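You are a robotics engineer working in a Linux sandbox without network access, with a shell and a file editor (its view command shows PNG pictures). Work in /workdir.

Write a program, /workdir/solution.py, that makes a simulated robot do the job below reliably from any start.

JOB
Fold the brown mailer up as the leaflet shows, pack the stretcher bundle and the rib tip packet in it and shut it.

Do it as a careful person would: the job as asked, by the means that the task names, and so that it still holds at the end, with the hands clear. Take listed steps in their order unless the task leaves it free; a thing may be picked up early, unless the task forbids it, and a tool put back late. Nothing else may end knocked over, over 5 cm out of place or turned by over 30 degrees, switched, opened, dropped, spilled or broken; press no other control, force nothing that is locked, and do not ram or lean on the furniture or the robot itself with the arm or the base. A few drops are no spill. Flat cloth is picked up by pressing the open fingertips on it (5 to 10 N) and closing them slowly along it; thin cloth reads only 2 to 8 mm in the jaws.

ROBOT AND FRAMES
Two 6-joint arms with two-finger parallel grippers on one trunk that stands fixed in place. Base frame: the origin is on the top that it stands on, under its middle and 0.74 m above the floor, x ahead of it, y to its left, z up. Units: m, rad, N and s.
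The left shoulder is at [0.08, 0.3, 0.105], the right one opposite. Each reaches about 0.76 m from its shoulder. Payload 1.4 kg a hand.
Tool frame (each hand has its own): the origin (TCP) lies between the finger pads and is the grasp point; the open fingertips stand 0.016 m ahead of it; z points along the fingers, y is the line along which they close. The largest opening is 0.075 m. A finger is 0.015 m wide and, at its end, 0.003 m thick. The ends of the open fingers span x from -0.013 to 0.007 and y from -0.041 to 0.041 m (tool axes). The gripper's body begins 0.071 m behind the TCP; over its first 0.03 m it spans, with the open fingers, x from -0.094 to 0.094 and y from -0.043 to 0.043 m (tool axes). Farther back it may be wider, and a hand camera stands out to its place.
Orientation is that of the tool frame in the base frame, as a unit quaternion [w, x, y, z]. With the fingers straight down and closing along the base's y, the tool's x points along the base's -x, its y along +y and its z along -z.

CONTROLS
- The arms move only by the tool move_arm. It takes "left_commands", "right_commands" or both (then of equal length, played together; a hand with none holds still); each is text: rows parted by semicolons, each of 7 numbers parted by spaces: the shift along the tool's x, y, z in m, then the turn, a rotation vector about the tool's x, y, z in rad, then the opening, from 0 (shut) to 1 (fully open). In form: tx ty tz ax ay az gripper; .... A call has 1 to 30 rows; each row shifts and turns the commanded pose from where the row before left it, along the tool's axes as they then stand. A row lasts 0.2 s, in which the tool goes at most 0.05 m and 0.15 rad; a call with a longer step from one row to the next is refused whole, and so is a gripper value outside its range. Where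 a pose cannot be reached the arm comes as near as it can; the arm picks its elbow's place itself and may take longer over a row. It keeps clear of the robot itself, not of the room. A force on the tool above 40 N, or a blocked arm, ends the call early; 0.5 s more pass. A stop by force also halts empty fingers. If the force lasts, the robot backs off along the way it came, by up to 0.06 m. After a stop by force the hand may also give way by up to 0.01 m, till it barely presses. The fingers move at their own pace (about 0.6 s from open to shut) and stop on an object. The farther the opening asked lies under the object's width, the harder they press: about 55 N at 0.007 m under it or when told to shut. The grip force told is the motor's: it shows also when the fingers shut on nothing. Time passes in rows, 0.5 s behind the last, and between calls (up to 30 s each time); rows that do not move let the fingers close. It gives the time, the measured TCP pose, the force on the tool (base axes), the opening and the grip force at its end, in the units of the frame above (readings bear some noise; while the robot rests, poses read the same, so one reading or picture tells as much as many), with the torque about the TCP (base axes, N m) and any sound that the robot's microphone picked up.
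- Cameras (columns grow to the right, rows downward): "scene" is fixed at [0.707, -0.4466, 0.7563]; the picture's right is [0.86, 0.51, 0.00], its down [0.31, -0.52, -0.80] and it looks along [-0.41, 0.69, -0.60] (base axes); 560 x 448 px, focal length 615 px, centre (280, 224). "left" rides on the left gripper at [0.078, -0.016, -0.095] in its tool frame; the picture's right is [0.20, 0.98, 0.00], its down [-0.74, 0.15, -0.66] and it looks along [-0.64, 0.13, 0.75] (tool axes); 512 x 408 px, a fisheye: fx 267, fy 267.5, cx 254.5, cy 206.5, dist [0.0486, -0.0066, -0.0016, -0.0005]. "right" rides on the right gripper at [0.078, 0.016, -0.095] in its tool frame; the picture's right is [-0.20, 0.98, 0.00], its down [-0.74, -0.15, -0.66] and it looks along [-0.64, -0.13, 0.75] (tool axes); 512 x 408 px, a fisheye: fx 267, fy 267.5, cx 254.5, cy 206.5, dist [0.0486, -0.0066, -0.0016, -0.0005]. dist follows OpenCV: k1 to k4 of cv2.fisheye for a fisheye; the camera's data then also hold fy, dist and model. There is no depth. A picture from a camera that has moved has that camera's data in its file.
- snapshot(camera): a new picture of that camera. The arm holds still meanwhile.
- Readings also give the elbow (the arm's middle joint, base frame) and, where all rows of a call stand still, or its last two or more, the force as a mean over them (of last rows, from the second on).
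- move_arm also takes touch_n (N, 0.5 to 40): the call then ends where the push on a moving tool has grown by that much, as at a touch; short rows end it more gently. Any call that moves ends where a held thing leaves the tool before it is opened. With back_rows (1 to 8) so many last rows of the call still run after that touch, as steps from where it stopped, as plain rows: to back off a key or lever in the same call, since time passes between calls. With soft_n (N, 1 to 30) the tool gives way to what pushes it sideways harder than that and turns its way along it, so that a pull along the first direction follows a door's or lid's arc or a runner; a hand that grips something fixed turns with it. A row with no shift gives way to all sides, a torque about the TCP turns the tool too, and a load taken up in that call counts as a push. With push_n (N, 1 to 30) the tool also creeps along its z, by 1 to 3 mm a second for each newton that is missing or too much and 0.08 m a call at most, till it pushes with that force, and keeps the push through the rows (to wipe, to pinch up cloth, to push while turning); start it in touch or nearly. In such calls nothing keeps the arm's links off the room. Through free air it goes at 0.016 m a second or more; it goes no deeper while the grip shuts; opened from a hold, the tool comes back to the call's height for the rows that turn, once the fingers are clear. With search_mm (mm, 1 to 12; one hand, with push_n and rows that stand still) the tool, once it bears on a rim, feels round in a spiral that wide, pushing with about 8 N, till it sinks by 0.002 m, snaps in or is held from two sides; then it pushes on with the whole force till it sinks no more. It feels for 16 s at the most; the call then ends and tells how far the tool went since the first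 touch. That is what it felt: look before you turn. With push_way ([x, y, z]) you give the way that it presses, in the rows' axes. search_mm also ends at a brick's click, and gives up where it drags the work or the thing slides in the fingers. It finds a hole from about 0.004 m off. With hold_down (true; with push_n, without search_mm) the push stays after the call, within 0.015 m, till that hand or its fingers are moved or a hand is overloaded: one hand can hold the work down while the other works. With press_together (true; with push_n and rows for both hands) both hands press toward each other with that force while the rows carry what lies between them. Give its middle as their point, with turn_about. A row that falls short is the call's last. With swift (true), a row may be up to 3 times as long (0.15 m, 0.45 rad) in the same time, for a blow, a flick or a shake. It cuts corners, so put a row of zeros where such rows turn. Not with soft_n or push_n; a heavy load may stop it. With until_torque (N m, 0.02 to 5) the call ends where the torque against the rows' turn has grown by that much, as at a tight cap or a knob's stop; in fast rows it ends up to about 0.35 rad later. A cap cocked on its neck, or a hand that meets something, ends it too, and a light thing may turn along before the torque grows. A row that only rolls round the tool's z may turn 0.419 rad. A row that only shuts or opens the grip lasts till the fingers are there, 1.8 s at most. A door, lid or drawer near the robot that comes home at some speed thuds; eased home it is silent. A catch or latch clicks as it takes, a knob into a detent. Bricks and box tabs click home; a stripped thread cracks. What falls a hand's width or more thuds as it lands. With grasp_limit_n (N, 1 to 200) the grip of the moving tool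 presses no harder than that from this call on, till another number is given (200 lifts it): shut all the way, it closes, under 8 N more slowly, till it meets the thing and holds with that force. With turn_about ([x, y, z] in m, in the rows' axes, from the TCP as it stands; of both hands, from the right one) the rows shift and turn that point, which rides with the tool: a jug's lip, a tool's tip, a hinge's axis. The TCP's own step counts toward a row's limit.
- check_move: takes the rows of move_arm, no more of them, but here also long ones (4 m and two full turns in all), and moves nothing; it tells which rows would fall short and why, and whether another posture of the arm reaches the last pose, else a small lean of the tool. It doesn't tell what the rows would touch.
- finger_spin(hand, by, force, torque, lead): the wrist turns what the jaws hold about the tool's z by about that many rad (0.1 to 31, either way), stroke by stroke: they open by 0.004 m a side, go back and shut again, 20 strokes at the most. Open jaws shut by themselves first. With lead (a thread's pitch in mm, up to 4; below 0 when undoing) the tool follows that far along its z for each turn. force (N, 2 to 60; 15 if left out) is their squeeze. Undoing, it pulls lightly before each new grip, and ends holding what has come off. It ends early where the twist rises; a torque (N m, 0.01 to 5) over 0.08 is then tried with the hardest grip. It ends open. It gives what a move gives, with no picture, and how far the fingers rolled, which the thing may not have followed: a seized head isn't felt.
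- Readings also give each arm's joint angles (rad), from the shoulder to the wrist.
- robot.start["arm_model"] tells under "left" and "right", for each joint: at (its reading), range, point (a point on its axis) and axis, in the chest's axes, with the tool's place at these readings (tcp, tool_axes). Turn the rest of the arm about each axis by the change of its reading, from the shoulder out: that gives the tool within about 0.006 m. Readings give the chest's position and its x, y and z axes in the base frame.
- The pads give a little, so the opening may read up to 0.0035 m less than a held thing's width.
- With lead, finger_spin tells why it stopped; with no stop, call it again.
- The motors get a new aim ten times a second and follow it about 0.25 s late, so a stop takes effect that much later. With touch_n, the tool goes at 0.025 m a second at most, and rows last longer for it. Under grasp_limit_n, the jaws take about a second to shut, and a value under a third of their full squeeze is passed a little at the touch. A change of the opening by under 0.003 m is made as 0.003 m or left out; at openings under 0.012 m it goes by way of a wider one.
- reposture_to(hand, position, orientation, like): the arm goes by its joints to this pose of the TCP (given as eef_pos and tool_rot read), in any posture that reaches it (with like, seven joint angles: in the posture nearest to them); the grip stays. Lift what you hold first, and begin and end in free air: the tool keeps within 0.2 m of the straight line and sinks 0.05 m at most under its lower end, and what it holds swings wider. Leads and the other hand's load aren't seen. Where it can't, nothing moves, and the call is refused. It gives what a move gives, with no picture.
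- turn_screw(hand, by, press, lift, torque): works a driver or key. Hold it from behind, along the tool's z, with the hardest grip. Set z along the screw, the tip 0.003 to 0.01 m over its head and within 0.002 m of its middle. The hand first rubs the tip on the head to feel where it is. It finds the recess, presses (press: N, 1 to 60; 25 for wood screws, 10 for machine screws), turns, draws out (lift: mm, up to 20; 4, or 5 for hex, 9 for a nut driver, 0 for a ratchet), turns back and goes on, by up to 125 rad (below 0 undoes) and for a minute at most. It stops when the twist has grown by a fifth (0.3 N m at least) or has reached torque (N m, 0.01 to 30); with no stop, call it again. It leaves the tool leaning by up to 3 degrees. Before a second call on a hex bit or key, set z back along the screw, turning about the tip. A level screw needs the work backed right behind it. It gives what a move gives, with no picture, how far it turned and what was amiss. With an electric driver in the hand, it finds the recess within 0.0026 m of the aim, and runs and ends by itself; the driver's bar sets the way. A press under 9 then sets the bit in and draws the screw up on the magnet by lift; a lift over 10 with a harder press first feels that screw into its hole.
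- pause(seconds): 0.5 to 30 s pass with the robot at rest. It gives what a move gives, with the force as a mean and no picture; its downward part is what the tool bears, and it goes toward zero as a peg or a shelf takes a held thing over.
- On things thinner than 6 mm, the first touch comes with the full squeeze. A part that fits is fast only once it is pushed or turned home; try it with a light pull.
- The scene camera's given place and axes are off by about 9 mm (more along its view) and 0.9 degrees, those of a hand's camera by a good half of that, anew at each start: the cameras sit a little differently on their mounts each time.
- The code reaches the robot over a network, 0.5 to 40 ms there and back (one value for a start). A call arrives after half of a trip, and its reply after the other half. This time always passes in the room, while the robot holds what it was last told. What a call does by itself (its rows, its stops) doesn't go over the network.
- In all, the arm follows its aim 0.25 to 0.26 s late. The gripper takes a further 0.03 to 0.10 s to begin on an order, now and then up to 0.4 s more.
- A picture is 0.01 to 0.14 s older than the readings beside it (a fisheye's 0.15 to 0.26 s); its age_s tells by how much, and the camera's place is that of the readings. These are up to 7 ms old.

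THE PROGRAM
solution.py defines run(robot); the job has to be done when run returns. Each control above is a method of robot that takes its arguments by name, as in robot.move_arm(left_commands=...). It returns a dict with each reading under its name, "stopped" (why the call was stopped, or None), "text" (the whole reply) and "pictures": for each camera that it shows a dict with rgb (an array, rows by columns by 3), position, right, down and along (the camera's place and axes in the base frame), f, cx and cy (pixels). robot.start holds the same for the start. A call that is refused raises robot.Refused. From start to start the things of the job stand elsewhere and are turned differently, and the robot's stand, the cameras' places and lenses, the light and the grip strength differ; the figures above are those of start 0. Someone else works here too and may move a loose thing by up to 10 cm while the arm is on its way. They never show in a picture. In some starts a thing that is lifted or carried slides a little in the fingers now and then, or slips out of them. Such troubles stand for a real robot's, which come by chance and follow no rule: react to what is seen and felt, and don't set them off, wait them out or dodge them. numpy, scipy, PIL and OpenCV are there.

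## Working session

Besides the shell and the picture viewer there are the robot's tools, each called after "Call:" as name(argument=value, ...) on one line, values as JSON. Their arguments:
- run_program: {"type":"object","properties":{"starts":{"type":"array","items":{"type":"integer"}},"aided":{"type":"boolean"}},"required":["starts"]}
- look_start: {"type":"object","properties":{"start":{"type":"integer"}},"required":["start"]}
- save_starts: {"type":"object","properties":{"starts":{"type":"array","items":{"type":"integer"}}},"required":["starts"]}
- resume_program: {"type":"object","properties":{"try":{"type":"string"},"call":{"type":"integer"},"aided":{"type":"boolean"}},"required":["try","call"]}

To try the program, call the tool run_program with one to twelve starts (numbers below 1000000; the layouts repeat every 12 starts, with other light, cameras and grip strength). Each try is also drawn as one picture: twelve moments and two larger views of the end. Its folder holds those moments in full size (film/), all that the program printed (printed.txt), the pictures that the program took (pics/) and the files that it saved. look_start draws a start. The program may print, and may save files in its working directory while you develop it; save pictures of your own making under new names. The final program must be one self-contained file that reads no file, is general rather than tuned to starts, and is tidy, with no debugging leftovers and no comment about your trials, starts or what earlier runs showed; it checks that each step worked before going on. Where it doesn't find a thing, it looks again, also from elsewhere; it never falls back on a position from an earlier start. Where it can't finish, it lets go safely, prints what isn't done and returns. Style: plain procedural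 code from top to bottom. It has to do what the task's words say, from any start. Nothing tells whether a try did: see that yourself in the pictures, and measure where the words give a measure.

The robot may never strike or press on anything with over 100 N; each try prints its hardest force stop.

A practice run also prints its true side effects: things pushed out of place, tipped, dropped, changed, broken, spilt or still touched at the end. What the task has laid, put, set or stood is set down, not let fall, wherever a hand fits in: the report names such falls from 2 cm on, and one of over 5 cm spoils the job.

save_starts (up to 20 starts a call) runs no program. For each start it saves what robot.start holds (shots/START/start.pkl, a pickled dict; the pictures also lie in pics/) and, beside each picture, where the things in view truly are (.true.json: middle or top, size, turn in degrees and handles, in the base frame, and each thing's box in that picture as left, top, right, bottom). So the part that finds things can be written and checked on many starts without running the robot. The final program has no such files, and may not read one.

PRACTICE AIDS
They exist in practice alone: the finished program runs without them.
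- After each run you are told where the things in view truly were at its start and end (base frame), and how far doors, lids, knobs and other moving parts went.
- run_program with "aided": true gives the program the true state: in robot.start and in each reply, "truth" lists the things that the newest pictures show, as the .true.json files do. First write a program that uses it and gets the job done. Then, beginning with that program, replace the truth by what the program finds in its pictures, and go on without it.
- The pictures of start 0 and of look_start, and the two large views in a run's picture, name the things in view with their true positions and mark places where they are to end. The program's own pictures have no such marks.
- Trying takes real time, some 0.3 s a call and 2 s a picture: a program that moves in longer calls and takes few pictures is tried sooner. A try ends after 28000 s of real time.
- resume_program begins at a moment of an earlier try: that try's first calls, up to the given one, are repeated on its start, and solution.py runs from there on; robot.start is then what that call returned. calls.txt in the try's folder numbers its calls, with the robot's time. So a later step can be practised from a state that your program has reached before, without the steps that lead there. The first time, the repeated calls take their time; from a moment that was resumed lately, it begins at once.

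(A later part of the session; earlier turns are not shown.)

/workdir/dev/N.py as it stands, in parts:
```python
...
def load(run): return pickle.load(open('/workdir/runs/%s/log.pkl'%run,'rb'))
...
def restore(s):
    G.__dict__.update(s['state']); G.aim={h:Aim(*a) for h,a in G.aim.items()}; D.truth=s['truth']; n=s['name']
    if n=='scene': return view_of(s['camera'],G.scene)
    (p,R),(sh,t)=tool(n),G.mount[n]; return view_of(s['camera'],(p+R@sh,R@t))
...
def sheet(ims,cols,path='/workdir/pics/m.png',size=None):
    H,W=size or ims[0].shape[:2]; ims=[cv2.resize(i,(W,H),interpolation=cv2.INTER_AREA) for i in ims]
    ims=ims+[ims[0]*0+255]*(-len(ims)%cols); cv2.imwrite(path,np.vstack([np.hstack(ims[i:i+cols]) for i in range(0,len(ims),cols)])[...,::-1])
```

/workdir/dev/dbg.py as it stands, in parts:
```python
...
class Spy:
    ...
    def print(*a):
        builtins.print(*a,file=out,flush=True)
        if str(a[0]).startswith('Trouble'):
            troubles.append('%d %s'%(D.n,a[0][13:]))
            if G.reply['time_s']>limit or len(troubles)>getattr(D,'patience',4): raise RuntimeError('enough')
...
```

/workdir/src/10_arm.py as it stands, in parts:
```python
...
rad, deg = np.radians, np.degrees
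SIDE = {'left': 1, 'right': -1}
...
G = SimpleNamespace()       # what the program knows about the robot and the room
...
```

```bash
cd /workdir/runs; for s in 108 50 126; do echo "=== $s"; awk '/== 10 /,0' 081_start$s/log.txt | cut -c1-230; done
```

```text
=== 108
291 == 10 the tuck flap done t=649 box 265,-12,0 th -14 |fw=89? bw=90? lt=58? Lfe=90? Lbe=90? Low=90 Lwt=82 Liw=97 Rfe=90 Rbe=90 Row=90 Rwt=82 Riw=98
   place [0. 0. 0.] 0 0
   293 R 192/242 m0.05 moved 4 err [6 5 0] 2.3  dq [-0.2 -0.2 -0.2 -0.3  0.1  0.3]
294 before pinch box 265,-12,0 th -14 | | r tip [ 57 -43  36] err [2 0 4] 0deg w37.8
   297 S 274/309 m0.08 moved 11 err [9 1 0] 1.8 
   299 L 203/232 m0.05 moved 16 err [ -2 -10   0] 1.8  dq [ 0.  -0.   0.   0.  -0.1 -0.3]
300 behind box 270,-7,0 th -20 | | l tip [-93 125 114] err [2 1 0] 0deg w40.0
301 wing box 276,-11,0 th -23 |fw=91 l=13 lt=53 Liw=97 Llw=10 | l tip [-60  68 117] err [-17  -4   2] 4deg w49.7
302 flat box 277,-11,0 th -23 |l=11 | l tip [-48  50 116] err [0 0 2] 1deg w0.0
   305 S 257/266 m0.09 moved 23 err [9 1 0] 1.3 Llw+88
305 == 11 the left wing done t=676 box 280,-10,0 th -25 |fw=91 bw=91 lt=53? Lfe=90? Lbe=90? Low=90 Lwt=82 Liw=97 Llw=7? Rfe=90 Rbe=90? Row=90 Rwt=82 Riw=98
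   place [0. 0. 0.] -5 -10
   310 L 193/252 m0.02 moved 7 err [ 9 -4  0] 0.3 lt+10 Llw+91 dq [-0.1  0.1  0.  -0.2 -0.2 -0.1]
311 before pinch box 273,-6,0 th -23 |lt=50? Llw=3 | l tip [60 42 39] err [ 5 -1  7] 1deg w37.8
   314 S 234/251 m0.12 moved 13 err [8 2 0] 2.0 lt+10 Llw+91
   316 R 222/240 m0.05 moved 6 err [5 7 0] 1.2 lt+10 Llw+91 dq [-0.2 -0.1 -0.2 -0.6  0.1  0.1]
317 behind box 275,2,0 th 13 | | r tip [ -95 -125  111] err [ 0 -2 -3] 1deg w40.3
318 wing box 276,2,0 th 14 |l=-2 Rlw=141 | r tip [-51 -69 113] err [-8  3 -1] 2deg w49.7
319 flat box 276,2,0 th 14 |Rlw=172 | r tip [-46 -53 114] err [ 1 -3  0] 1deg w7.6
   322 S 268/279 m0.12 moved 6 err [8 1 0] 1.8 lt+10 Llw+91
322 == 12 the right wing done t=711 box 276,2,0 th 14 |fw=91 bw=90 lt=50? Lfe=90 Lbe=90? Low=90 Lwt=82 Liw=97 Llw=3 Rfe=90 Rbe=90? Row=90 Rwt=82 Riw=98 Rlw=88?
   place [0. 0. 0.] 0 0
   324 S 313/320 m0.09 moved 5 err [7 1 0] 1.5 lt+10 Llw+91
   328 S 360/402 m0.10 moved 1 err [7 1 0] 2.3 lt+10 Llw+91
   330 R 147/177 m0.01 moved 3 err [6 4 0] 1.6 Llw+91 dq [-0.  -0.1 -0.1 -0.2  0.   0.2]
331 arc box 268,33,0 th -3 |l=8 lt=108 | r tip [-31 -15 144] err [-2  0  4] 1deg w49.7
332 follow [0. 0. 0.] box 268,33,0 th -3 |l=12 lt=112 | r tip [-20 -14 139] err [1 0 1] 2deg w49.7
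   lid angle 11 r 66
333 follow [-0.   0.  -0.2] box 269,33,0 th -3 |lt=119 | r tip [-15 -14 133] err [-2  1 -1] 1deg w46.8
   lid angle 16 r 64
334 follow [ 0.1 -0.2  0.1] box 269,33,0 th -3 |l=15 lt=121 | r tip [-11 -14 130] err [-4  1  0] 1deg w46.8
   lid angle 20 r 64
335 follow [ 1.  -0.1 -0.4] box 269,33,0 th -3 |l=21 | r tip [ -3 -14 124] err [-3  1  1] 1deg w46.8
   lid angle 27 r 64
336 follow [ 1.6 -0.1 -0.7] box 269,33,0 th -3 |l=28 | r tip [  3 -14 119] err [-3  1  1] 1deg w47.2
   lid angle 33 r 65
337 follow [ 2.  -0.1 -1. ] box 269,33,0 th -3 |l=35 | r tip [ 10 -14 112] err [-1  1  1] 1deg w47.2
   lid angle 40 r 65
338 follow [ 2.2 -0.1 -1.1] box 269,33,0 th -3 |l=42 | r tip [ 15 -14 105] err [0 0 1] 0deg w47.2
   lid angle 47 r 65
339 follow [ 2.3 -0.  -1.3] box 269,33,0 th -3 |l=48 Lwt=83 Llw=-4 | r tip [ 19 -14  98] err [0 1 1] 1deg w47.2
   lid angle 53 r 66
340 follow [ 2.4 -0.  -1.4] box 269,33,0 th -3 |l=56 lt=118 Liw=95 | r tip [ 23 -14  89] err [1 1 0] 1deg w47.2
   lid angle 60 r 66
341 follow [ 2.3 -0.1 -1.3] box 269,33,0 th -3 |l=65 Lwt=87 Liw=92 | r tip [ 27 -14  79] err [ 2  1 -1] 1deg w47.2
   lid angle 68 r 66
342 follow [0. 0. 0.] box 269,33,0 th -3 |l=68 lt=114 | r tip [ 26 -13  77] err [ 2  2 -3] 1deg w47.2
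   lid angle 69 r 65
343 follow [-0.2 -0.8  1. ] box 267,32,0 th -3 |l=71 lt=107 Lwt=90 Liw=89 | r tip [ 27 -15  76] err [-1  0 -4] 2deg w48.2
   lid angle 72 r 62
344 follow [-0.1 -1.4  2.2] box 269,31,0 th -2 |fw=89 l=69 lt=104 | r tip [ 25 -18  77] err [-8 -3 -3] 4deg w59.4
   lid angle 70 r 54
345 follow [ 1.  -1.1  2.4] box 269,31,0 th -2 |l=78 lt=100 | r tip [ 27 -21  73] err [-12  -6  -6] 5deg w66.6
   lid angle 79 r 49
346 follow [ 2.6 -0.2  2.3] box 276,33,0 th -2 |l=83 lt=96 Lwt=92 Liw=87 | r tip [ 37 -19  70] err [-6 -4 -1] 2deg w69.8
   lid angle 84 r 56
347 follow [3.7 1.1 1.2] box 278,34,0 th -1 |l=89 lt=91 | r tip [ 39 -18  66] err [-4 -3  1] 2deg w69.8
   lid angle 89 r 58
348 follow [ 4.6  2.5 -0.3] box 278,34,0 th -1 | | r tip [ 39 -18  66] err [-4 -3  1] 2deg w69.8
   lid angle 90 r 58
   352 S 343/355 m0.02 moved 11 err [7 1 0] 1.4 l+5 Lwt-10 Liw+10 Llw+117
352 == 13 the lid done t=772 box 278,35,0 th -1 |fw=89? bw=91? l=81? lt=97? Lfe=90? Lbe=90? Low=90 Lwt=92 Liw=87 Llw=-23 Rfe=90? Rbe=90? Row=90? Rwt=82? Riw=98? Rlw=89?
354 == linger done t=803 box 278,35,0 th -1 |fw=89? bw=91? l=81? lt=97? Lfe=90? Lbe=90? Low=90 Lwt=92 Liw=87 Llw=-23 Rfe=90? Rbe=90? Row=90? Rwt=82? Riw=98? Rlw=89?
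=== 50
315 == 10 the tuck flap done t=703 box 254,-2,0 th -15 |fw=89? bw=90? lt=57? Lfe=90? Lbe=90? Low=90 Lwt=87 Liw=93 Rfe=90 Rbe=90 Row=90 Rwt=85 Riw=94
   place [0. 0. 0.] 0 0
   317 R 147/218 m0.03 moved 1 err [10  7  0] 3.5  dq [-0.1 -0.1 -0.  -0.4 -0.1 -0.1]
318 before pinch box 254,-2,0 th -15 | | r tip [ 58 -40  37] err [3 3 5] 1deg w37.9
   321 S 242/276 m0.11 moved 7 err [10  5  0] 2.9 
   323 L 199/223 m0.07 moved 9 err [ 5 -3  0] 3.4  dq [-0.3 -0.1 -0.3 -0.8  0.1  0.5]
324 behind box 267,-6,0 th -22 | | l tip [-96 126 111] err [-1  3 -3] 0deg w40.0
325 wing box 267,-7,0 th -22 |Llw=141 | l tip [-52  69 113] err [-9 -3 -1] 3deg w50.5
326 flat box 266,-7,0 th -21 |Llw=172 | l tip [-46  54 115] err [2 5 1] 2deg w7.3
   329 S 240/258 m0.10 moved 9 err [10  6  0] 1.7 Llw+5
329 == 11 the left wing done t=731 box 266,-7,0 th -21 |fw=90 bw=90 lt=56? Lfe=90 Lbe=90? Low=90 Lwt=87 Liw=93 Llw=89? Rfe=90 Rbe=90? Row=90 Rwt=86 Riw=94
   place [0. 0. 0.] -5 -10
   334 L 172/231 m0.04 moved 8 err [ 6 -2  0] 1.4  dq [-0.3 -0.  -0.   0.3  0.3  0.5]
335 before pinch box 266,-7,0 th -21 | | l tip [55 44 39] err [0 1 7] 1deg w37.5
   338 S 208/239 m0.10 moved 14 err [ 8  5 -2] 2.3 
   340 R 204/235 m0.05 moved 11 err [-2  7  0] 2.6  dq [ 0.1 -0.  -0.   0.1  0.3 -1. ]
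341 behind box 275,-1,0 th 12 |fw=91 | r tip [ -94 -125  112] err [ 2 -1 -1] 1deg w40.4
342 wing box 280,9,0 th 13 |bw=91 l=10 Rlw=24 | r tip [-60 -68 111] err [-17   4  -3] 5deg w50.3
343 flat box 280,9,0 th 13 |l=4 | r tip [-47 -49 115] err [0 1 1] 1deg w0.0
   346 S 167/214 m0.09 moved 22 err [9 5 0] 2.2 Rlw+67
346 == 12 the right wing done t=768 box 285,7,0 th 17 |fw=91 bw=91 lt=55? Lfe=90 Lbe=90? Low=90 Lwt=87 Liw=93 Llw=87 Rfe=90 Rbe=90? Row=90 Rwt=86 Riw=94 Rlw=22?
   place [0. 0. 0.] 0 0
   348 S 246/271 m0.09 moved 6 err [ 8  4 -2] 2.0 Rlw+67
   352 S 345/368 m0.09 moved 0 err [7 3 0] 2.1 Rlw+67
   354 R 122/143 m0.00 moved 7 err [4 9 0] 2.0 lt+5 Rlw+67 dq [-0.1 -0.2 -0.2 -0.2  0.4 -0.2]
355 arc box 258,31,0 th -4 |l=10 lt=104 | r tip [-26 -11 150] err [3 3 9] 2deg w49.0
356 follow [0. 0. 0.] box 258,31,0 th -4 |l=17 | r tip [-15 -11 145] err [5 3 7] 3deg w49.0
   lid angle 15 r 72
357 follow [-0.7 -0.1 -0.7] box 258,31,0 th -4 |l=24 lt=106 | r tip [ -7 -11 139] err [6 3 5] 3deg w49.0
   lid angle 21 r 71
358 follow [-1.7 -0.4 -0.9] box 258,31,0 th -4 |l=30 lt=108 | r tip [ -1 -11 134] err [5 3 4] 3deg w49.0
   lid angle 26 r 70
359 follow [-2.4 -0.8 -1.1] box 258,31,0 th -4 |l=35 lt=111 Riw=93 Rlw=19 | r tip [  4 -12 128] err [3 3 4] 3deg w49.0
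   lid angle 30 r 70
360 follow [-2.8 -0.8 -1.6] box 240,29,0 th -6 |lt=123 Rlw=16 | r tip [ -9 -18 112] err [-14  -3  -6] 3deg w48.1
   lid angle 24 r 54
361 follow [-0.9 -1.1 -0.9] box 240,29,0 th -6 |l=40 Rwt=87 Rlw=13 | r tip [ -3 -19 105] err [-14  -3  -6] 3deg w48.1
   lid angle 32 r 53
362 follow [ 1.  -1.4  0. ] box 240,29,0 th -6 |l=45 Rwt=89 Riw=91 Rlw=8 | r tip [  1 -20  98] err [-14  -4  -7] 3deg w48.4
   lid angle 40 r 52
363 follow [ 2.8 -1.6  1.2] box 251,27,0 th -7 |l=49 Rlw=4 | r tip [ 15 -20  93] err [-4 -4 -3] 2deg w48.4
   lid angle 52 r 60
364 follow [ 3.3 -0.8  1.5] box 256,29,0 th -7 |l=54 | r tip [ 21 -17  88] err [-1 -2 -1] 1deg w48.4
   lid angle 59 r 64
365 follow [ 3.4 -0.1  1.4] box 256,29,0 th -7 |l=60 Rlw=-8 | r tip [ 23 -18  80] err [-1 -2 -1] 1deg w48.4
   lid angle 65 r 64
366 follow [0. 0. 0.] box 255,29,0 th -7 |l=64 lt=120 Rlw=-11 | r tip [ 24 -17  77] err [-1 -2 -3] 2deg w48.4
   lid angle 68 r 62
367 follow [0.1 0.3 0.4] box 255,29,0 th -7 |l=70 lt=113 Rlw=-17 | r tip [ 27 -17  76] err [ 0 -2 -4] 2deg w48.4
   lid angle 72 r 62
368 follow [0.  0.3 1.4] box 256,30,0 th -6 |fw=89 lt=103 | r tip [ 27 -16  76] err [-6 -1 -4] 3deg w59.2
   lid angle 72 r 55
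369 follow [ 0.8 -0.3  2.4] box 256,30,0 th -6 |l=78 lt=100 Rlw=-23 | r tip [ 30 -16  74] err [-9 -1 -5] 4deg w66.5
   lid angle 78 r 53
370 follow [ 1.8 -0.9  3.2] box 256,29,0 th -6 |l=84 lt=95 Rlw=-27 | r tip [ 34 -16  70] err [-9 -1 -2] 3deg w70.6
   lid angle 84 r 53
371 follow [ 3.1 -0.5  2.7] box 263,32,0 th -6 |l=89 lt=91 Rlw=-31 | r tip [ 41 -14  67] err [-3  1  2] 2deg w70.6
   lid angle 89 r 60
372 follow [ 3.7 -0.1  1.9] box 263,32,0 th -6 | | r tip [ 41 -15  66] err [-2  0  1] 2deg w70.6
   lid angle 89 r 60
   376 S 320/342 m0.02 moved 10 err [8 3 0] 2.8 Rlw+117
376 == 13 the lid done t=827 box 263,32,0 th -6 |fw=89? bw=91? l=84? lt=95? Lfe=90? Lbe=90? Low=90 Lwt=87 Liw=92 Llw=89 Rfe=90? Rbe=90? Row=90? Rwt=90? Riw=90? Rlw=-28
378 == linger done t=858 box 263,32,0 th -6 |fw=89? bw=91? l=84? lt=95? Lfe=90? Lbe=90? Low=90 Lwt=87 Liw=92 Llw=89 Rfe=90? Rbe=90? Row=90? Rwt=90? Riw=90? Rlw=-28
=== 126
333 == 10 the tuck flap done t=728 box 258,6,0 th -10 |fw=90? bw=90? lt=60? Lfe=90? Lbe=90? Low=90? Lwt=82? Liw=97? Llw=-9 Rfe=90 Rbe=90? Row=90 Rwt=83 Riw=96
   place [0. 0. 0.] 0 0
   335 R 100/143 m0.07 moved 4 err [-1  0  0] 0.3  dq [ 0.  -0.  -0.1 -0.4 -0.1  0.6]
336 before pinch box 258,6,0 th -10 | | r tip [ 57 -42  39] err [2 1 6] 1deg w37.6
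   339 S 267/346 m0.08 moved 10 err [0 4 0] -0.8 
   341 L 191/231 m0.11 moved 14 err [-7 -8  0] 0.8  dq [-0.1 -0.  -0.   0.  -0.3  0.7]
342 behind box 275,5,0 th -18 | | l tip [-97 126 113] err [-2  2 -1] 1deg w40.1
343 wing box 279,-1,2 th -19 pitch 2 roll -0 |fw=91 l=10 Llw=21 | l tip [-61  66 116] err [-17  -5   1] 5deg w50.2
344 flat box 279,-1,2 th -19 pitch 1 roll -0 |l=4 Llw=25 | l tip [-48  50 116] err [-1  0  2] 1deg w0.0
   347 S 292/330 m0.05 moved 18 err [-1  3  0] -0.5 Llw+71
347 == 11 the left wing done t=756 box 286,0,0 th -22 |fw=90 bw=91 lt=58? Lfe=90 Lbe=90? Low=90? Lwt=82 Liw=97 Llw=18? Rfe=90 Rbe=90? Row=90 Rwt=83 Riw=96
   place [0. 0. 0.] 0 0
   353 L 155/199 m0.08 moved 8 err [-3 -4  0] -3.1 Llw+71 dq [-0.1  0.1  0.  -0.5  0.  -0.8]
354 before pinch box 284,0,0 th -21 |lt=58? | l tip [56 44 38] err [1 1 6] 1deg w37.4
   357 S 202/222 m0.07 moved 12 err [-1  3  0] -0.4 Llw+71
   359 R 187/229 m0.04 moved 8 err [-7 -2  0] -1.8 Llw+71 dq [-0.1 -0.1 -0.   0.2 -0.5  0.4]
360 behind box 281,4,0 th 21 | | r tip [ -96 -126  114] err [ 0 -3  0] 1deg w39.4
361 wing box 281,4,0 th 21 |l=-2 Rlw=137 | r tip [-52 -68 114] err [-8  4  0] 3deg w50.0
362 flat box 281,4,0 th 21 |Liw=97 Rlw=172 | r tip [-45 -54 115] err [ 2 -5  1] 1deg w6.8
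   365 S 200/224 m0.05 moved 8 err [-1  4  0] -0.2 Llw+72
365 == 12 the right wing done t=795 box 281,4,0 th 21 |fw=90 bw=90 lt=58? Lfe=90 Lbe=90? Low=90 Lwt=82 Liw=97 Llw=18 Rfe=90 Rbe=90? Row=90 Rwt=84 Riw=96 Rlw=89?
   place [0. 0. 0.] 0 0
   367 S 141/166 m0.11 moved 3 err [-2  4  0] -0.9 Llw+72
   372 S 384/439 m0.09 moved 1 err [-1  4  0] -0.5 Llw+72
   374 R 126/152 m0.00 moved 1 err [-1  5  0] -0.6 Llw+72 dq [ 0.  -0.  -0.   0.1 -0.1  0.1]
375 arc box 274,34,0 th 0 |l=8 lt=110 | r tip [-32 -15 145] err [-3  0  5] 1deg w49.6
376 follow [0. 0. 0.] box 274,34,0 th 0 |l=11 lt=112 | r tip [-22 -14 140] err [-1  1  2] 1deg w49.5
   lid angle 10 r 67
377 follow [ 0.5  0.4 -0.7] box 275,34,0 th 0 |lt=119 | r tip [-16 -14 134] err [-2  1  0] 1deg w47.8
   lid angle 15 r 64
378 follow [ 0.9  0.4 -0.8] box 275,34,0 th 0 |l=16 | r tip [-11 -14 129] err [-4  1  0] 1deg w47.8
   lid angle 19 r 64
379 follow [ 1.7  0.4 -1.1] box 275,34,0 th 0 |l=22 | r tip [ -3 -14 123] err [-3  1 -1] 1deg w47.9
   lid angle 27 r 64
380 follow [ 2.1  0.2 -1. ] box 275,34,0 th 0 |l=28 | r tip [  4 -14 117] err [-2  0  0] 1deg w47.9
   lid angle 34 r 64
381 follow [ 2.4  0.  -0.9] box 275,34,0 th 0 |l=34 Llw=14 | r tip [  9 -15 111] err [-2  0  0] 0deg w47.9
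   lid angle 40 r 63
382 follow [ 2.7  0.  -0.8] box 275,34,0 th 0 |l=41 Lwt=85 Llw=8 | r tip [ 14 -15 104] err [-2  0  0] 0deg w48.1
   lid angle 46 r 64
383 follow [ 2.9 -0.  -0.7] box 275,34,0 th 0 |l=46 Lwt=87 Llw=4 | r tip [ 18 -15  97] err [-2  0  0] 0deg w48.3
   lid angle 52 r 64
384 follow [ 3.1  0.1 -0.7] box 275,34,0 th 0 |l=53 Liw=91 | r tip [ 21 -15  88] err [-1  0  0] 0deg w48.3
   lid angle 59 r 64
385 follow [ 3.4  0.2 -0.6] box 275,34,0 th 0 |l=61 | r tip [ 24 -15  79] err [-1  0 -2] 0deg w48.3
   lid angle 66 r 64
386 follow [0. 0. 0.] box 275,34,0 th 0 |l=65 lt=115 | r tip [ 24 -14  77] err [ 0  1 -3] 1deg w48.3
   lid angle 68 r 62
387 follow [ 0.1 -0.6  0.9] box 275,34,0 th 0 |l=68 lt=108 | r tip [ 27 -15  77] err [ 0  0 -3] 2deg w49.5
   lid angle 70 r 61
388 follow [ 0.3 -1.1  1.8] box 275,34,0 th 0 |lt=105 | r tip [ 25 -20  78] err [-8 -5 -3] 4deg w58.5
   lid angle 70 r 54
389 follow [ 1.4 -0.2  1.6] box 275,34,0 th 0 |l=79 lt=99 | r tip [ 28 -21  71] err [-11  -6  -8] 5deg w66.6
   lid angle 80 r 49
390 follow [2.8 0.3 2.1] box 281,36,0 th 0 |l=83 lt=96 | r tip [ 37 -19  69] err [-6 -4 -3] 3deg w69.9
   lid angle 86 r 56
391 follow [3.7 1.3 1.6] box 281,36,0 th 0 |fw=89 l=89 lt=91 | r tip [ 38 -19  64] err [-6 -4  0] 2deg w69.9
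   lid angle 90 r 56
392 follow [4.8 2.8 0.3] box 282,36,0 th 0 | | r tip [ 38 -19  63] err [-6 -4 -1] 2deg w69.9
   lid angle 91 r 56
   397 S 361/413 m0.03 moved 8 err [-1  3  0] 0.1 l+4 Llw+118
397 == 13 the lid done t=860 box 282,36,0 th 0 |fw=89? bw=91? l=84? lt=96? Lfe=90? Lbe=90? Low=90? Lwt=88? Liw=91? Llw=-29 Rfe=90? Rbe=90? Row=90? Rwt=84? Riw=96? Rlw=89?
399 == linger done t=891 box 282,36,0 th 0 |fw=89? bw=91? l=84? lt=96? Lfe=90? Lbe=90? Low=90? Lwt=88? Liw=91? Llw=-29 Rfe=90? Rbe=90? Row=90? Rwt=84? Riw=96? Rlw=89?
```

```bash
cd /workdir/runs; for s in 50 128 58; do echo "=== $s"; awk '/== 0 /,/== 1 /' 081_start$s/log.txt | cut -c1-250; done
```

```text
=== 50
87 == 0 the front wall done t=224 box 272,141,0 th -2 |fw=87 Lfe=-12 Rfe=-12?
   89 L 137/150 m0.00 moved 2 err [1 3 0] 1.8  dq [-0.1  0.  -0.  -0.2  0.2  0.3]
90 before pinch box 272,141,0 th -2 | | l tip [57 -4 36] err [2 1 5] 1deg w37.9
   place [0. 0. 0.] 0 0
   place [0. 0. 0.] 0 0
   place [0. 0. 0.] 0 0
   place [0. 0. 0.] 0 0
   place [0. 0. 0.] 0 0
92 raised box 310,145,53 th 10 pitch 1 roll -22 |fw=89 Lbe=4 Low=11 Lwt=6 Liw=5 | l tip [91 28 85] err [ 0  3 -4] 2deg w2.5
   93 S 300/351 m0.00 moved 4 err [3 6 1] 2.7 
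   96 R 302/337 m0.02 moved 3 err [1 8 0] 2.5  dq [-0.3 -0.  -0.   0.   0.8 -0.4]
97 before pinch box 314,148,52 th 9 pitch 0 roll -22 | | r tip [ -94 -110   -4] err [-3 -2 -5] 1deg w37.0
99 down box 293,132,7 th 6 pitch 7 roll 1 |fw=96 bw=44 Rlw=2 | r tip [-105 -108  -53] err [ 4  0 15] 3deg w2.1 | l tip [ 33 -15 -26] err [4 6 6] 1deg w2.5
  ! 100 stopped stopped in row 2 (right hand): the arm was blocked; the commanded pose is now the measured one
Trouble with the back wall: a move ended early: stopped in row 2 (right hand): the arm was blocked; the commanded pose is now the measured one.
100 FAILED box 293,129,4 th 6 pitch 3 roll 1 |fw=93 bw=48 Lfe=-12 Lwt=6? Liw=5? Rfe=-12 Rbe=2 Rlw=2 | l tip [59  1 35] err [0 0 0] 0deg w2.5 | r tip [ -73 -104   42] err [0 0 0] 0deg w2.1
   110 S 289/371 m0.01 moved 10 err [3 6 0] 2.5 
   112 L 122/138 m0.00 moved 4 err [2 2 0] 1.3  dq [-0.2  0.1  0.  -0.1  0.4  0.4]
113 before pinch box 294,126,0 th 6 |fw=88 bw=20 | l tip [58 -4 36] err [2 0 5] 1deg w37.5
   place [0. 0. 0.] 0 0
   place [0. 0. 0.] 0 0
   place [0. 0. 0.] 0 0
   place [0. 0. 0.] 0 0
   place [0. 0. 0.] 0 0
115 raised box 310,143,54 th 10 pitch 0 roll -23 |Lbe=3 Low=12 Lwt=6 Liw=5 | l tip [73 32 87] err [ 0  1 -3] 2deg w2.5
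   116 S 292/344 m0.01 moved 5 err [ 3  7 -1] 2.8 
   119 R 303/365 m0.13 moved 3 err [ 1  9 -2] 3.3  dq [-0.3  0.   0.   0.2  0.8  0.2]
120 before pinch box 313,147,53 th 9 pitch -1 roll -22 | | r tip [ -93 -110    9] err [-5 -1 -5] 1deg w37.0
122 down box 290,130,4 th 5 pitch 4 roll 1 |fw=93 bw=48 | r tip [-111 -103  -57] err [ 0  2 10] 2deg w1.9 | l tip [ 30 -17 -28] err [2 3 4] 1deg w2.5
128 fold box 289,130,6 th 8 pitch 5 roll 1 |fw=87 bw=143 l=-2 Rbe=-12 Rlw=-6 | r tip [ -12 -104   28] err [10  4  9] 5deg w2.2
   134 S 299/367 m0.01 moved 17 err [2 6 0] 2.3 
134 == 1 the back wall done t=344 box 277,133,0 th 11 |fw=87 bw=74 Lfe=-12 Rfe=-12?
=== 128
87 == 0 the front wall done t=231 box 276,144,0 th -2 |fw=88 Lfe=-13 Rfe=-13?
   89 L 131/159 m0.01 moved 2 err [1 0 0] 1.2  dq [-0.1  0.1  0.  -0.1  0.4  0.3]
90 before pinch box 276,144,0 th -2 | | l tip [57 -5 36] err [2 0 5] 1deg w38.0
   place [0. 0. 0.] 0 0
   place [0. 0. 0.] 0 0
   place [0. 0. 0.] 0 0
   place [0. 0. 0.] 0 0
   place [0. 0. 0.] 0 0
92 raised box 310,148,53 th 9 pitch 1 roll -22 |Lbe=5 Low=12 Lwt=6 Liw=5 | l tip [88 27 86] err [ 0  2 -4] 2deg w2.3
   93 S 295/344 m0.00 moved 3 err [2 2 2] 2.2 
   96 R 301/339 m0.01 moved 1 err [2 3 1] 2.0  dq [-0.  -0.1 -0.1 -0.1  0.2 -0.9]
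97 before pinch box 314,151,52 th 8 pitch 0 roll -22 |fw=90 | r tip [ -93 -109   -4] err [-3  0 -5] 1deg w37.2
99 down box 299,129,0 th 5 |bw=50 l=-47 Rlw=51 | r tip [-102 -108  -64] err [3 1 5] 3deg w2.3 | l tip [ 38 -17 -28] err [8 1 3] 3deg w2.5
  ! 100 stopped stopped in row 2 (right hand): the arm was blocked; the commanded pose is now the measured one
Trouble with the back wall: a move ended early: stopped in row 2 (right hand): the arm was blocked; the commanded pose is now the measured one.
100 FAILED box 301,131,3 th 6 pitch 2 roll 0 |fw=93 bw=48 l=-48 Lfe=-12 Lwt=6? Liw=5? Rfe=-13 Rlw=51 | l tip [67 -1 35] err [0 0 0] 0deg w2.3 | r tip [ -68 -104   40] err [0 0 0] 0deg w2.1
   110 S 290/373 m0.03 moved 19 err [ 0  9 -4] 2.0 bw-22 l+22 Rlw-25
   112 L 87/117 m0.01 moved 4 err [ 1  5 -4] 1.0 bw-22 l+22 Rlw-25 dq [-0.2  0.3  0.3 -0.   1.3 -0.5]
113 before pinch box 304,129,4 th 5 pitch -4 roll -0 |fw=88 bw=21 l=-22? Rlw=25? | l tip [57 -5 36] err [ 2 -1  5] 1deg w37.4
   place [0. 0. 0.] 0 0
   place [0. 0. 0.] 0 0
   place [0. 0. 0.] 0 0
   place [0. 0. 0.] 0 0
   place [0. 0. 0.] 0 0
115 raised box 310,144,57 th 10 pitch -2 roll -23 |fw=86 Low=11 Lwt=6 Liw=5 | l tip [64 30 86] err [ 1  2 -4] 2deg w2.1
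   116 S 220/292 m0.07 moved 7 err [ 1  9 -1] 0.7 bw-21 l+22 Rlw-25
   119 R 157/223 m0.05 moved 2 err [0 9 1] 0.0 bw-21 l+22 Rlw-25 dq [-0.  -0.   0.  -0.3  0.1 -0.5]
120 before pinch box 324,157,53 th 10 pitch -4 roll -21 |fw=88 Rlw=42 | r tip [ -92 -111    2] err [-2 -2  1] 1deg w37.2
122 down box 303,137,3 th 7 pitch -0 roll 1 |fw=91 bw=42 l=-46 Row=2 Rlw=25 | r tip [-104 -109  -70] err [-1 -1  5] 2deg w2.5 | l tip [ 46  -7 -32] err [15 11  4] 3deg w2.1
128 fold box 307,135,0 th -2 |fw=88 bw=140 lt=-5 Rbe=-7 Rlw=29 | r tip [  -8 -104   35] err [14  4 15] 6deg w2.5
   134 S 271/300 m0.04 moved 16 err [2 2 0] 1.6 l+27 Rlw-19
134 == 1 the back wall done t=355 box 293,138,0 th 3 |fw=88 bw=68 l=-27 lt=-5 Lfe=-12 Rfe=-13? Rlw=19?
=== 58
87 == 0 the front wall done t=223 box 276,-140,0 th -1 |fw=88? Lfe=-13? Rfe=-13
   89 R 153/187 m0.01 moved 1 err [-1 -1  0] 0.9  dq [-0.  -0.1 -0.1 -0.3  0.  -0.2]
90 before pinch box 276,-140,0 th -1 | | r tip [57  4 35] err [1 0 4] 1deg w38.0
   place [  0. -50.   0.] 0 -50
   place [20.  0.  0.] 10 -28
   place [  0. -50.   0.] 0 -50
   place [20.  0.  0.] 10 -28
   place [  0. -50.   0.] 0 -50
92 raised box 324,-149,55 th -3 pitch 0 roll 22 |Rbe=4 Row=11 Rwt=6 Riw=5 | r tip [106 -22  86] err [-8 -3 -3] 2deg w2.3
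   93 S 288/327 m0.00 moved 4 err [ 0 -2 -1] -0.2 
   96 L 252/295 m0.01 moved 3 err [-3 -1 -1] 1.0  dq [-0.1  0.   0.   0.   0.2 -0.6]
97 before pinch box 327,-150,55 th -3 pitch 0 roll 22 | | l tip [-94 110  -3] err [-4  2 -5] 1deg w37.1
99 down box 326,-153,11 th -5 pitch 0 roll 6 |fw=96 l=19 lt=-22 Llw=49 Row=6 | l tip [-100   76  -69] err [ -7   3 -12] 15deg w15.1 | r tip [ 57 -12  -8] err [30 21  3] 9deg w2.3
Trouble with the back wall: the left hand has no hold of the card.
100 FAILED box 326,-153,10 th -5 pitch 0 roll 5 |fw=96 l=19 lt=-22 Lfe=-13 Llw=50 Rfe=-14 Rbe=3? Row=5 Rwt=6? Riw=5? | l tip [-83 116  19] err [ -8   7 -12] 15deg w15.1 | r tip [85 27 41] err [28 21 10] 9deg w2.3
   110 S 284/374 m0.02 moved 11 err [ 0 -2  0] 0.3 Llw-23
   112 R 132/165 m0.01 moved 2 err [1 0 0] 1.2 Llw-23 dq [-0.1 -0.2 -0.1 -0.4 -0.  -0.3]
113 before pinch box 302,-173,0 th -7 |fw=88 l=5? lt=-9? Llw=23? Row=3 | r tip [57  4 37] err [1 0 6] 1deg w37.3
   place [  0. -50.   0.] 0 -50
   place [20.  0.  0.] 10 -28
   place [  0. -50.   0.] 0 -50
   place [20.  0.  0.] 10 -28
   place [  0. -50.   0.] 0 -50
115 raised box 326,-148,51 th -3 pitch -0 roll 22 |Rbe=6 Row=12 Rwt=5 Riw=4 | r tip [81 19 86] err [-4 -4 -3] 2deg w2.5
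   116 S 239/298 m0.04 moved 4 err [ 1 -1  2] -0.0 Llw-23
   tight route left -11 [[113.0, 39.0], [20.0, 23.0]]
   119 L 217/268 m0.02 moved 1 err [-1 -2  2] 0.5 Llw-23 dq [-0.   0.   0.  -0.   0.1 -0.1]
120 before pinch box 332,-153,50 th -2 pitch -1 roll 21 |Llw=43 | l tip [-92 109   8] err [-1  1  5] 1deg w37.1
122 down box 306,-176,0 th -2 |fw=92 bw=50 l=-59 Lbe=6 Llw=24 Row=3 | l tip [-100   76  -52] err [-1  4  2] 3deg w2.2 | r tip [ 37 -29  -6] err [16  5  4] 6deg w2.7
128 fold box 304,-185,6 th -2 pitch 6 roll -0 |fw=88 bw=143 l=-64 Lbe=-10 Low=2 Llw=28 | l tip [-19 109  32] err [ 3  1 13] 3deg w2.4
   134 S 228/260 m0.06 moved 15 err [ 0 -3  0] -0.6 l+56 Llw-23
134 == 1 the back wall done t=354 box 291,-187,0 th -5 |fw=88 bw=74 l=-56 lt=-8 Lfe=-13? Llw=23? Rfe=-13
```

```bash
cd /workdir/runs; for s in 108 111 112 113 126 131 49 55 57; do echo "=== $s"; awk '/== 0 /,/== 1 /' 081_start$s/log.txt | cut -c1-200 | grep -v "^   place" | grep -E "raised|down|fold|==|pinch"; done
```

```text
=== 108
86 == 0 the front wall done t=220 box 272,142,0 th -2 |fw=88 Lfe=-13 Rfe=-13?
89 before pinch box 272,142,0 th -2 | | l tip [59 -6 38] err [ 4 -1  7] 1deg w38.2
91 raised box 309,148,52 th 10 pitch 1 roll -22 |Lbe=5 Low=12 Lwt=6 Liw=4 | l tip [92 31 87] err [ 1  3 -2] 2deg w2.5
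97 before pinch box 310,150,51 th 9 pitch 1 roll -22 | | r tip [ -93 -111   -1] err [-3 -3 -3] 0deg w37.4
99 down box 291,132,4 th 6 pitch 3 roll 0 |fw=93 bw=50 | r tip [-108 -106  -63] err [1 0 5] 1deg w2.2 | l tip [ 31 -18 -24] err [3 0 7] 1deg w2.5
105 fold box 288,132,7 th 7 pitch 6 roll -0 |fw=88 bw=144 Rbe=-13 Row=2 Rlw=-8 | r tip [ -19 -107   33] err [ 3  1 14] 3deg w2.2
111 == 1 the back wall done t=288 box 284,132,0 th 9 |fw=88 bw=75 Lfe=-13 Lbe=-3 Rfe=-13?
=== 111
100 == 0 the front wall done t=249 box 277,145,0 th -1 |fw=89 Lfe=-14 Rfe=-14?
103 before pinch box 277,145,0 th -1 | | l tip [57 -5 38] err [ 2 -1  7] 1deg w37.9
105 raised box 311,149,53 th 11 pitch 1 roll -22 |Lbe=5 Low=13 Lwt=5 Liw=4 | l tip [88 27 86] err [ 1  2 -3] 2deg w2.5
110 before pinch box 314,151,52 th 10 pitch 1 roll -22 | | r tip [ -95 -108   -4] err [-4  0 -5] 1deg w37.2
112 down box 295,133,7 th 6 pitch 7 roll 1 |fw=96 bw=45 Low=2 Rlw=2 | r tip [-111 -102  -58] err [ 2  2 12] 3deg w2.1 | l tip [ 30 -17 -27] err [5 1 6] 2deg w2.7
118 fold box 292,129,7 th 9 pitch 6 roll 1 |fw=88 bw=144 l=-2 Rbe=-14 Rlw=-8 | r tip [ -16 -105   27] err [6 3 7] 4deg w2.2
124 == 1 the back wall done t=317 box 278,132,0 th 12 |fw=88 bw=75 Lfe=-14 Lbe=-3 Rfe=-14?
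=== 112
85 == 0 the front wall done t=231 box 273,142,0 th -1 |fw=88 Lfe=-14 Rfe=-14?
88 before pinch box 273,142,0 th -1 | | l tip [58 -4 36] err [2 1 5] 1deg w38.1
90 raised box 310,150,53 th 10 pitch 1 roll -22 |Lbe=4 Low=12 Lwt=6 Liw=5 | l tip [91 32 87] err [ 0  3 -2] 2deg w2.4
95 before pinch box 313,152,53 th 10 pitch 0 roll -22 | | r tip [ -94 -109   -5] err [-3 -1 -6] 1deg w37.1
97 down box 295,136,5 th 7 pitch 4 roll 1 |fw=94 bw=47 Rbe=2 Rlw=2 | r tip [-104 -106  -58] err [ 0  3 10] 3deg w2.1 | l tip [ 38 -15 -26] err [6 5 7] 1deg w2.4
103 fold box 290,131,6 th 9 pitch 6 roll 1 |fw=88 bw=144 Rbe=-13 Rlw=-6 | r tip [ -14 -104   28] err [8 4 8] 4deg w2.4
109 == 1 the back wall done t=297 box 283,135,0 th 11 |fw=88 bw=75 Lfe=-14 Lbe=-2 Rfe=-13?
=== 113
106 == 0 the front wall done t=263 box 251,139,0 th 0 |fw=89? Lfe=-14 Rfe=-14?
110 before pinch box 251,139,0 th 0 | | l tip [56 -5 36] err [1 0 5] 1deg w38.1
112 raised box 314,143,48 th 11 pitch -2 roll -17 |fw=86 Low=6 Lwt=3 Liw=3 | l tip [119  22  84] err [-5  2 -6] 2deg w2.4
117 before pinch box 316,143,48 th 11 pitch -2 roll -17 | | r tip [ -93 -112   -3] err [-3 -4 -4] 1deg w37.4
119 down box 279,136,10 th 6 pitch 12 roll 5 |fw=103 bw=37 Rbe=6 Row=4 Rlw=6 | r tip [-126  -97  -34] err [ 1  2 22] 5deg w2.2 | l tip [ 16  -6 -20] err [8 2 2] 3deg w2.6
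126 fold box 276,129,4 th 7 pitch 9 roll 1 |fw=88 bw=142 Rbe=-12 Rlw=-7 | r tip [ -14 -104   32] err [ 8  3 12] 3deg w2.2
132 == 1 the back wall done t=334 box 270,127,0 th 8 |fw=88? bw=74? Lfe=-13 Rfe=-14?
=== 126
103 == 0 the front wall done t=249 box 282,143,0 th 0 |fw=88? Lfe=-14 Rfe=-14?
107 before pinch box 282,143,0 th 0 | | l tip [57 -5 36] err [1 0 5] 1deg w38.1
109 raised box 312,152,54 th 12 pitch 1 roll -22 |Lbe=4 Low=11 Lwt=6 Liw=5 | l tip [85 32 87] err [ 1  3 -2] 2deg w2.6
114 before pinch box 313,154,53 th 12 pitch 0 roll -22 | | r tip [ -93 -111   -4] err [-3 -3 -5] 1deg w37.6
116 down box 296,135,2 th 10 pitch 1 roll 1 |fw=91 bw=50 Lfe=-11 | r tip [-104 -108  -64] err [ 0 -1  5] 2deg w2.2 | l tip [ 36 -13 -25] err [5 3 6] 1deg w2.6
122 fold box 300,131,7 th 8 pitch 6 roll 1 |fw=88 bw=143 Llw=-15 Rbe=-13 Rlw=-7 | r tip [ -15 -109   29] err [ 7 -1  9] 3deg w2.4
128 == 1 the back wall done t=319 box 296,131,0 th 7 |fw=88? bw=74? Lfe=-11 Lbe=-2 Llw=-15 Rfe=-13?
=== 131
87 == 0 the front wall done t=226 box 279,144,0 th -1 |fw=88 Lfe=-14 Rfe=-14?
90 before pinch box 279,144,0 th -1 | | l tip [57 -4 36] err [2 0 5] 1deg w38.1
92 raised box 311,147,52 th 10 pitch 1 roll -22 |Lbe=4 Low=11 Lwt=6 Liw=5 | l tip [86 27 87] err [ 0  2 -3] 2deg w2.7
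97 before pinch box 314,150,52 th 10 pitch 0 roll -22 | | r tip [ -94 -110   -5] err [-3 -1 -6] 1deg w37.4
99 down box 296,130,2 th 6 |fw=91 bw=52 Rlw=2 | r tip [-103 -107  -62] err [1 0 5] 1deg w2.0 | l tip [ 36 -16 -25] err [5 1 5] 2deg w2.7
105 fold box 296,130,6 th 8 pitch 5 roll 1 |fw=88 bw=144 Rbe=-13 Rlw=-6 | r tip [ -11 -107   30] err [11  1 11] 4deg w2.4
111 == 1 the back wall done t=293 box 289,131,0 th 7 |fw=88 bw=74 Lfe=-13 Lbe=-2 Llw=-7 Rfe=-14?
=== 49
101 == 0 the front wall done t=248 box 253,-160,0 th 0 |fw=88 Lfe=-14? Rfe=-14
104 before pinch box 253,-160,0 th 0 | | r tip [58  8 34] err [3 3 3] 1deg w38.0
106 raised box 302,-155,49 th -11 pitch 1 roll 21 |Rbe=6 Row=13 Rwt=5 Riw=4 | r tip [104 -13  80] err [-8 -5 -9] 3deg w2.3
111 before pinch box 303,-155,50 th -11 pitch 1 roll 21 | | l tip [-95 110   0] err [-5  1 -2] 0deg w37.1
113 down box 277,-138,4 th -14 pitch 7 roll -2 |fw=96 bw=44 Llw=2 | l tip [-103  113  -58] err [-3 -1 11] 3deg w2.1 | r tip [ 26   6 -29] err [-2 -9  1] 2deg w2.3
119 fold box 280,-133,4 th -11 pitch 10 roll -2 |fw=88 bw=142 Lbe=-14 Llw=-9 | l tip [-19 107  26] err [ 4 -1  7] 2deg w2.0
124 == 1 the back wall done t=313 box 277,-132,0 th -11 |fw=88 bw=74 Lfe=-13? Rfe=-13
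=== 55
106 == 0 the front wall done t=267 box 274,142,0 th -1 |fw=87? Lfe=-12 Rfe=-12?
110 before pinch box 274,142,0 th -1 | | l tip [57 -4 36] err [2 1 5] 1deg w37.9
112 raised box 310,148,52 th 10 pitch 1 roll -22 |fw=89 Lbe=5 Low=12 Lwt=6 Liw=5 | l tip [89 31 86] err [-2  4 -3] 2deg w2.4
117 before pinch box 313,150,52 th 10 pitch 1 roll -22 | | r tip [ -93 -112   -2] err [-3 -3 -4] 1deg w37.1
119 down box 294,135,4 th 8 pitch 3 roll 1 |fw=92 bw=48 | r tip [-102 -107  -60] err [0 1 8] 2deg w2.1 | l tip [ 38 -12 -24] err [4 6 7] 1deg w2.5
125 fold box 295,131,6 th 6 pitch 6 roll 1 |fw=88 bw=143 Rbe=-12 Rlw=-6 | r tip [ -13 -106   30] err [ 9  2 11] 4deg w2.2
131 == 1 the back wall done t=336 box 290,131,0 th 6 |fw=88? bw=74? Lfe=-12 Rfe=-12?
=== 57
359 == 0 the front wall done t=700 box 278,141,0 th -1 |fw=89 Lfe=-14 Rfe=-14?
362 before pinch box 278,141,0 th -1 | | l tip [57 -6 35] err [ 2 -2  4] 1deg w38.0
364 raised box 318,135,56 th 11 pitch -0 roll -22 |Lbe=2 Low=11 Lwt=6 Liw=5 | l tip [85 19 85] err [-1  3 -4] 2deg w2.3
369 before pinch box 327,143,54 th 10 pitch -1 roll -21 |fw=91 | r tip [ -93 -109   -4] err [-2  0 -5] 1deg w37.4
371 down box 305,126,2 th 4 |bw=52 Rbe=3 Rlw=3 | r tip [-111  -99  -58] err [0 0 4] 1deg w2.2 | l tip [ 31  -8 -19] err [5 3 6] 2deg w2.3
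377 fold box 298,129,4 th 8 pitch 3 roll 0 |fw=88 bw=144 Rbe=-13 Rlw=-5 | r tip [ -12 -103   29] err [10  5 10] 6deg w2.3
383 == 1 the back wall done t=768 box 288,133,0 th 10 |fw=88 bw=74 Lfe=-14 Lbe=-2 Rfe=-13?
```

```bash
cd /workdir/runs; ls 081_start128 081_start128/pics | head -80; cat 081_start128/calls.txt | sed -n 90,112p | cut -c1-220
```

```text
081_start128:
calls.txt
film
film.png
log.pkl
log.txt
pics
printed.txt
s134.pkl
s152.pkl
s163.pkl
s195.pkl
s214.pkl
s225.pkl
s247.pkl
s276.pkl
s297.pkl
s47.pkl
s87.pkl
solution.py

081_start128/pics:
000_left.json
000_left.png
000_right.json
000_right.png
000_scene.json
000_scene.png
003_scene.json
003_scene.png
008_left.json
008_left.png
013_left.json
013_left.png
017_left.json
017_left.png
021_left.json
021_left.png
025_left.json
025_left.png
029_left.json
029_left.png
036_right.json
036_right.png
040_right.json
040_right.png
044_right.json
044_right.png
048_right.json
048_right.png
052_right.json
052_right.png
056_right.json
056_right.png
058_scene.json
058_scene.png
059_scene.json
059_scene.png
060_scene.json
060_scene.png
077_scene.json
077_scene.png
095_scene.json
095_scene.png
097_right.json
097_right.png
111_scene.json
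111_scene.png
113_left.json
113_left.png
118_scene.json
118_scene.png
121_right.json
121_right.png
137_scene.json
137_scene.png
139_left.json
139_left.png
143_scene.json
143_scene.png
90 240.0 s move_arm
91 241.1 s move_arm
92 244.7 s move_arm
93 244.7 s snapshot
94 253.3 s move_arm
95 256.9 s move_arm
96 256.9 s snapshot
97 258.4 s move_arm
98 259.3 s move_arm
99 264.9 s move_arm
100 266.5 s move_arm
101 267.8 s move_arm
102 269.2 s move_arm
103 275.7 s move_arm
104 277.6 s move_arm
105 278.4 s reposture_to
106 279.7 s move_arm
107 281.1 s move_arm
108 286.8 s move_arm
109 287.5 s reposture_to
110 287.6 s snapshot
111 293.8 s move_arm
112 293.9 s snapshot
```

```bash
cd /workdir/dev; cat > a1.py <<'E'
from N import *
ims=[]
for r,ns in (('081_start128',(93,110)),('081_start58',(93,110))):
    L=load(r)
    for s in L['shots']:
        if s['n'] in ns: ims.append(s['camera']['rgb'])
sheet(ims,2)
for r in ('081_start128','081_start58','081_start50','081_start131'):
    L=load(r); s=[s for s in L['shots'] if s['n']>90][0]; restore(s); print(r,'edge',G.edge,[ (deg(G.calibrated[h]).round(1)) for h in SIDE], G.dbg_shift)
E
python3 a1.py
```

```text
081_start128 edge 0.3994456616721675 [array([-2.3,  0.7,  0.4,  2.4, -0.7,  1.8]), array([ 3.1,  0.1, -0.1, -2.4,  2.8, -3.4])] [-0.00743266  0.00228922  0.        ]
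081_start58 edge 0.36329668933438475 [array([-0.7,  1.2, -0.8, -1.2, -1.6,  0.5]), array([ 0.7, -0. ,  0.4, -2.9,  1.5, -4.2])] [ 0.00873738 -0.00232427  0.        ]
081_start50 edge 0.34538956143371485 [array([-1.9, -0. ,  1.5,  2.5,  0.3, -1.6]), array([ 2.7,  0.6, -0. , -1.9, -0.1, -3.2])] [-0.01327512  0.00690838  0.        ]
081_start131 edge 0.3542086611318607 [array([-0.4,  0.4,  0.2,  0.2,  1.9,  1.8]), array([ 0.5,  0.3,  0.2, -1.5,  0.3, -0.9])] [-0.00026417  0.00151185  0.        ]
```

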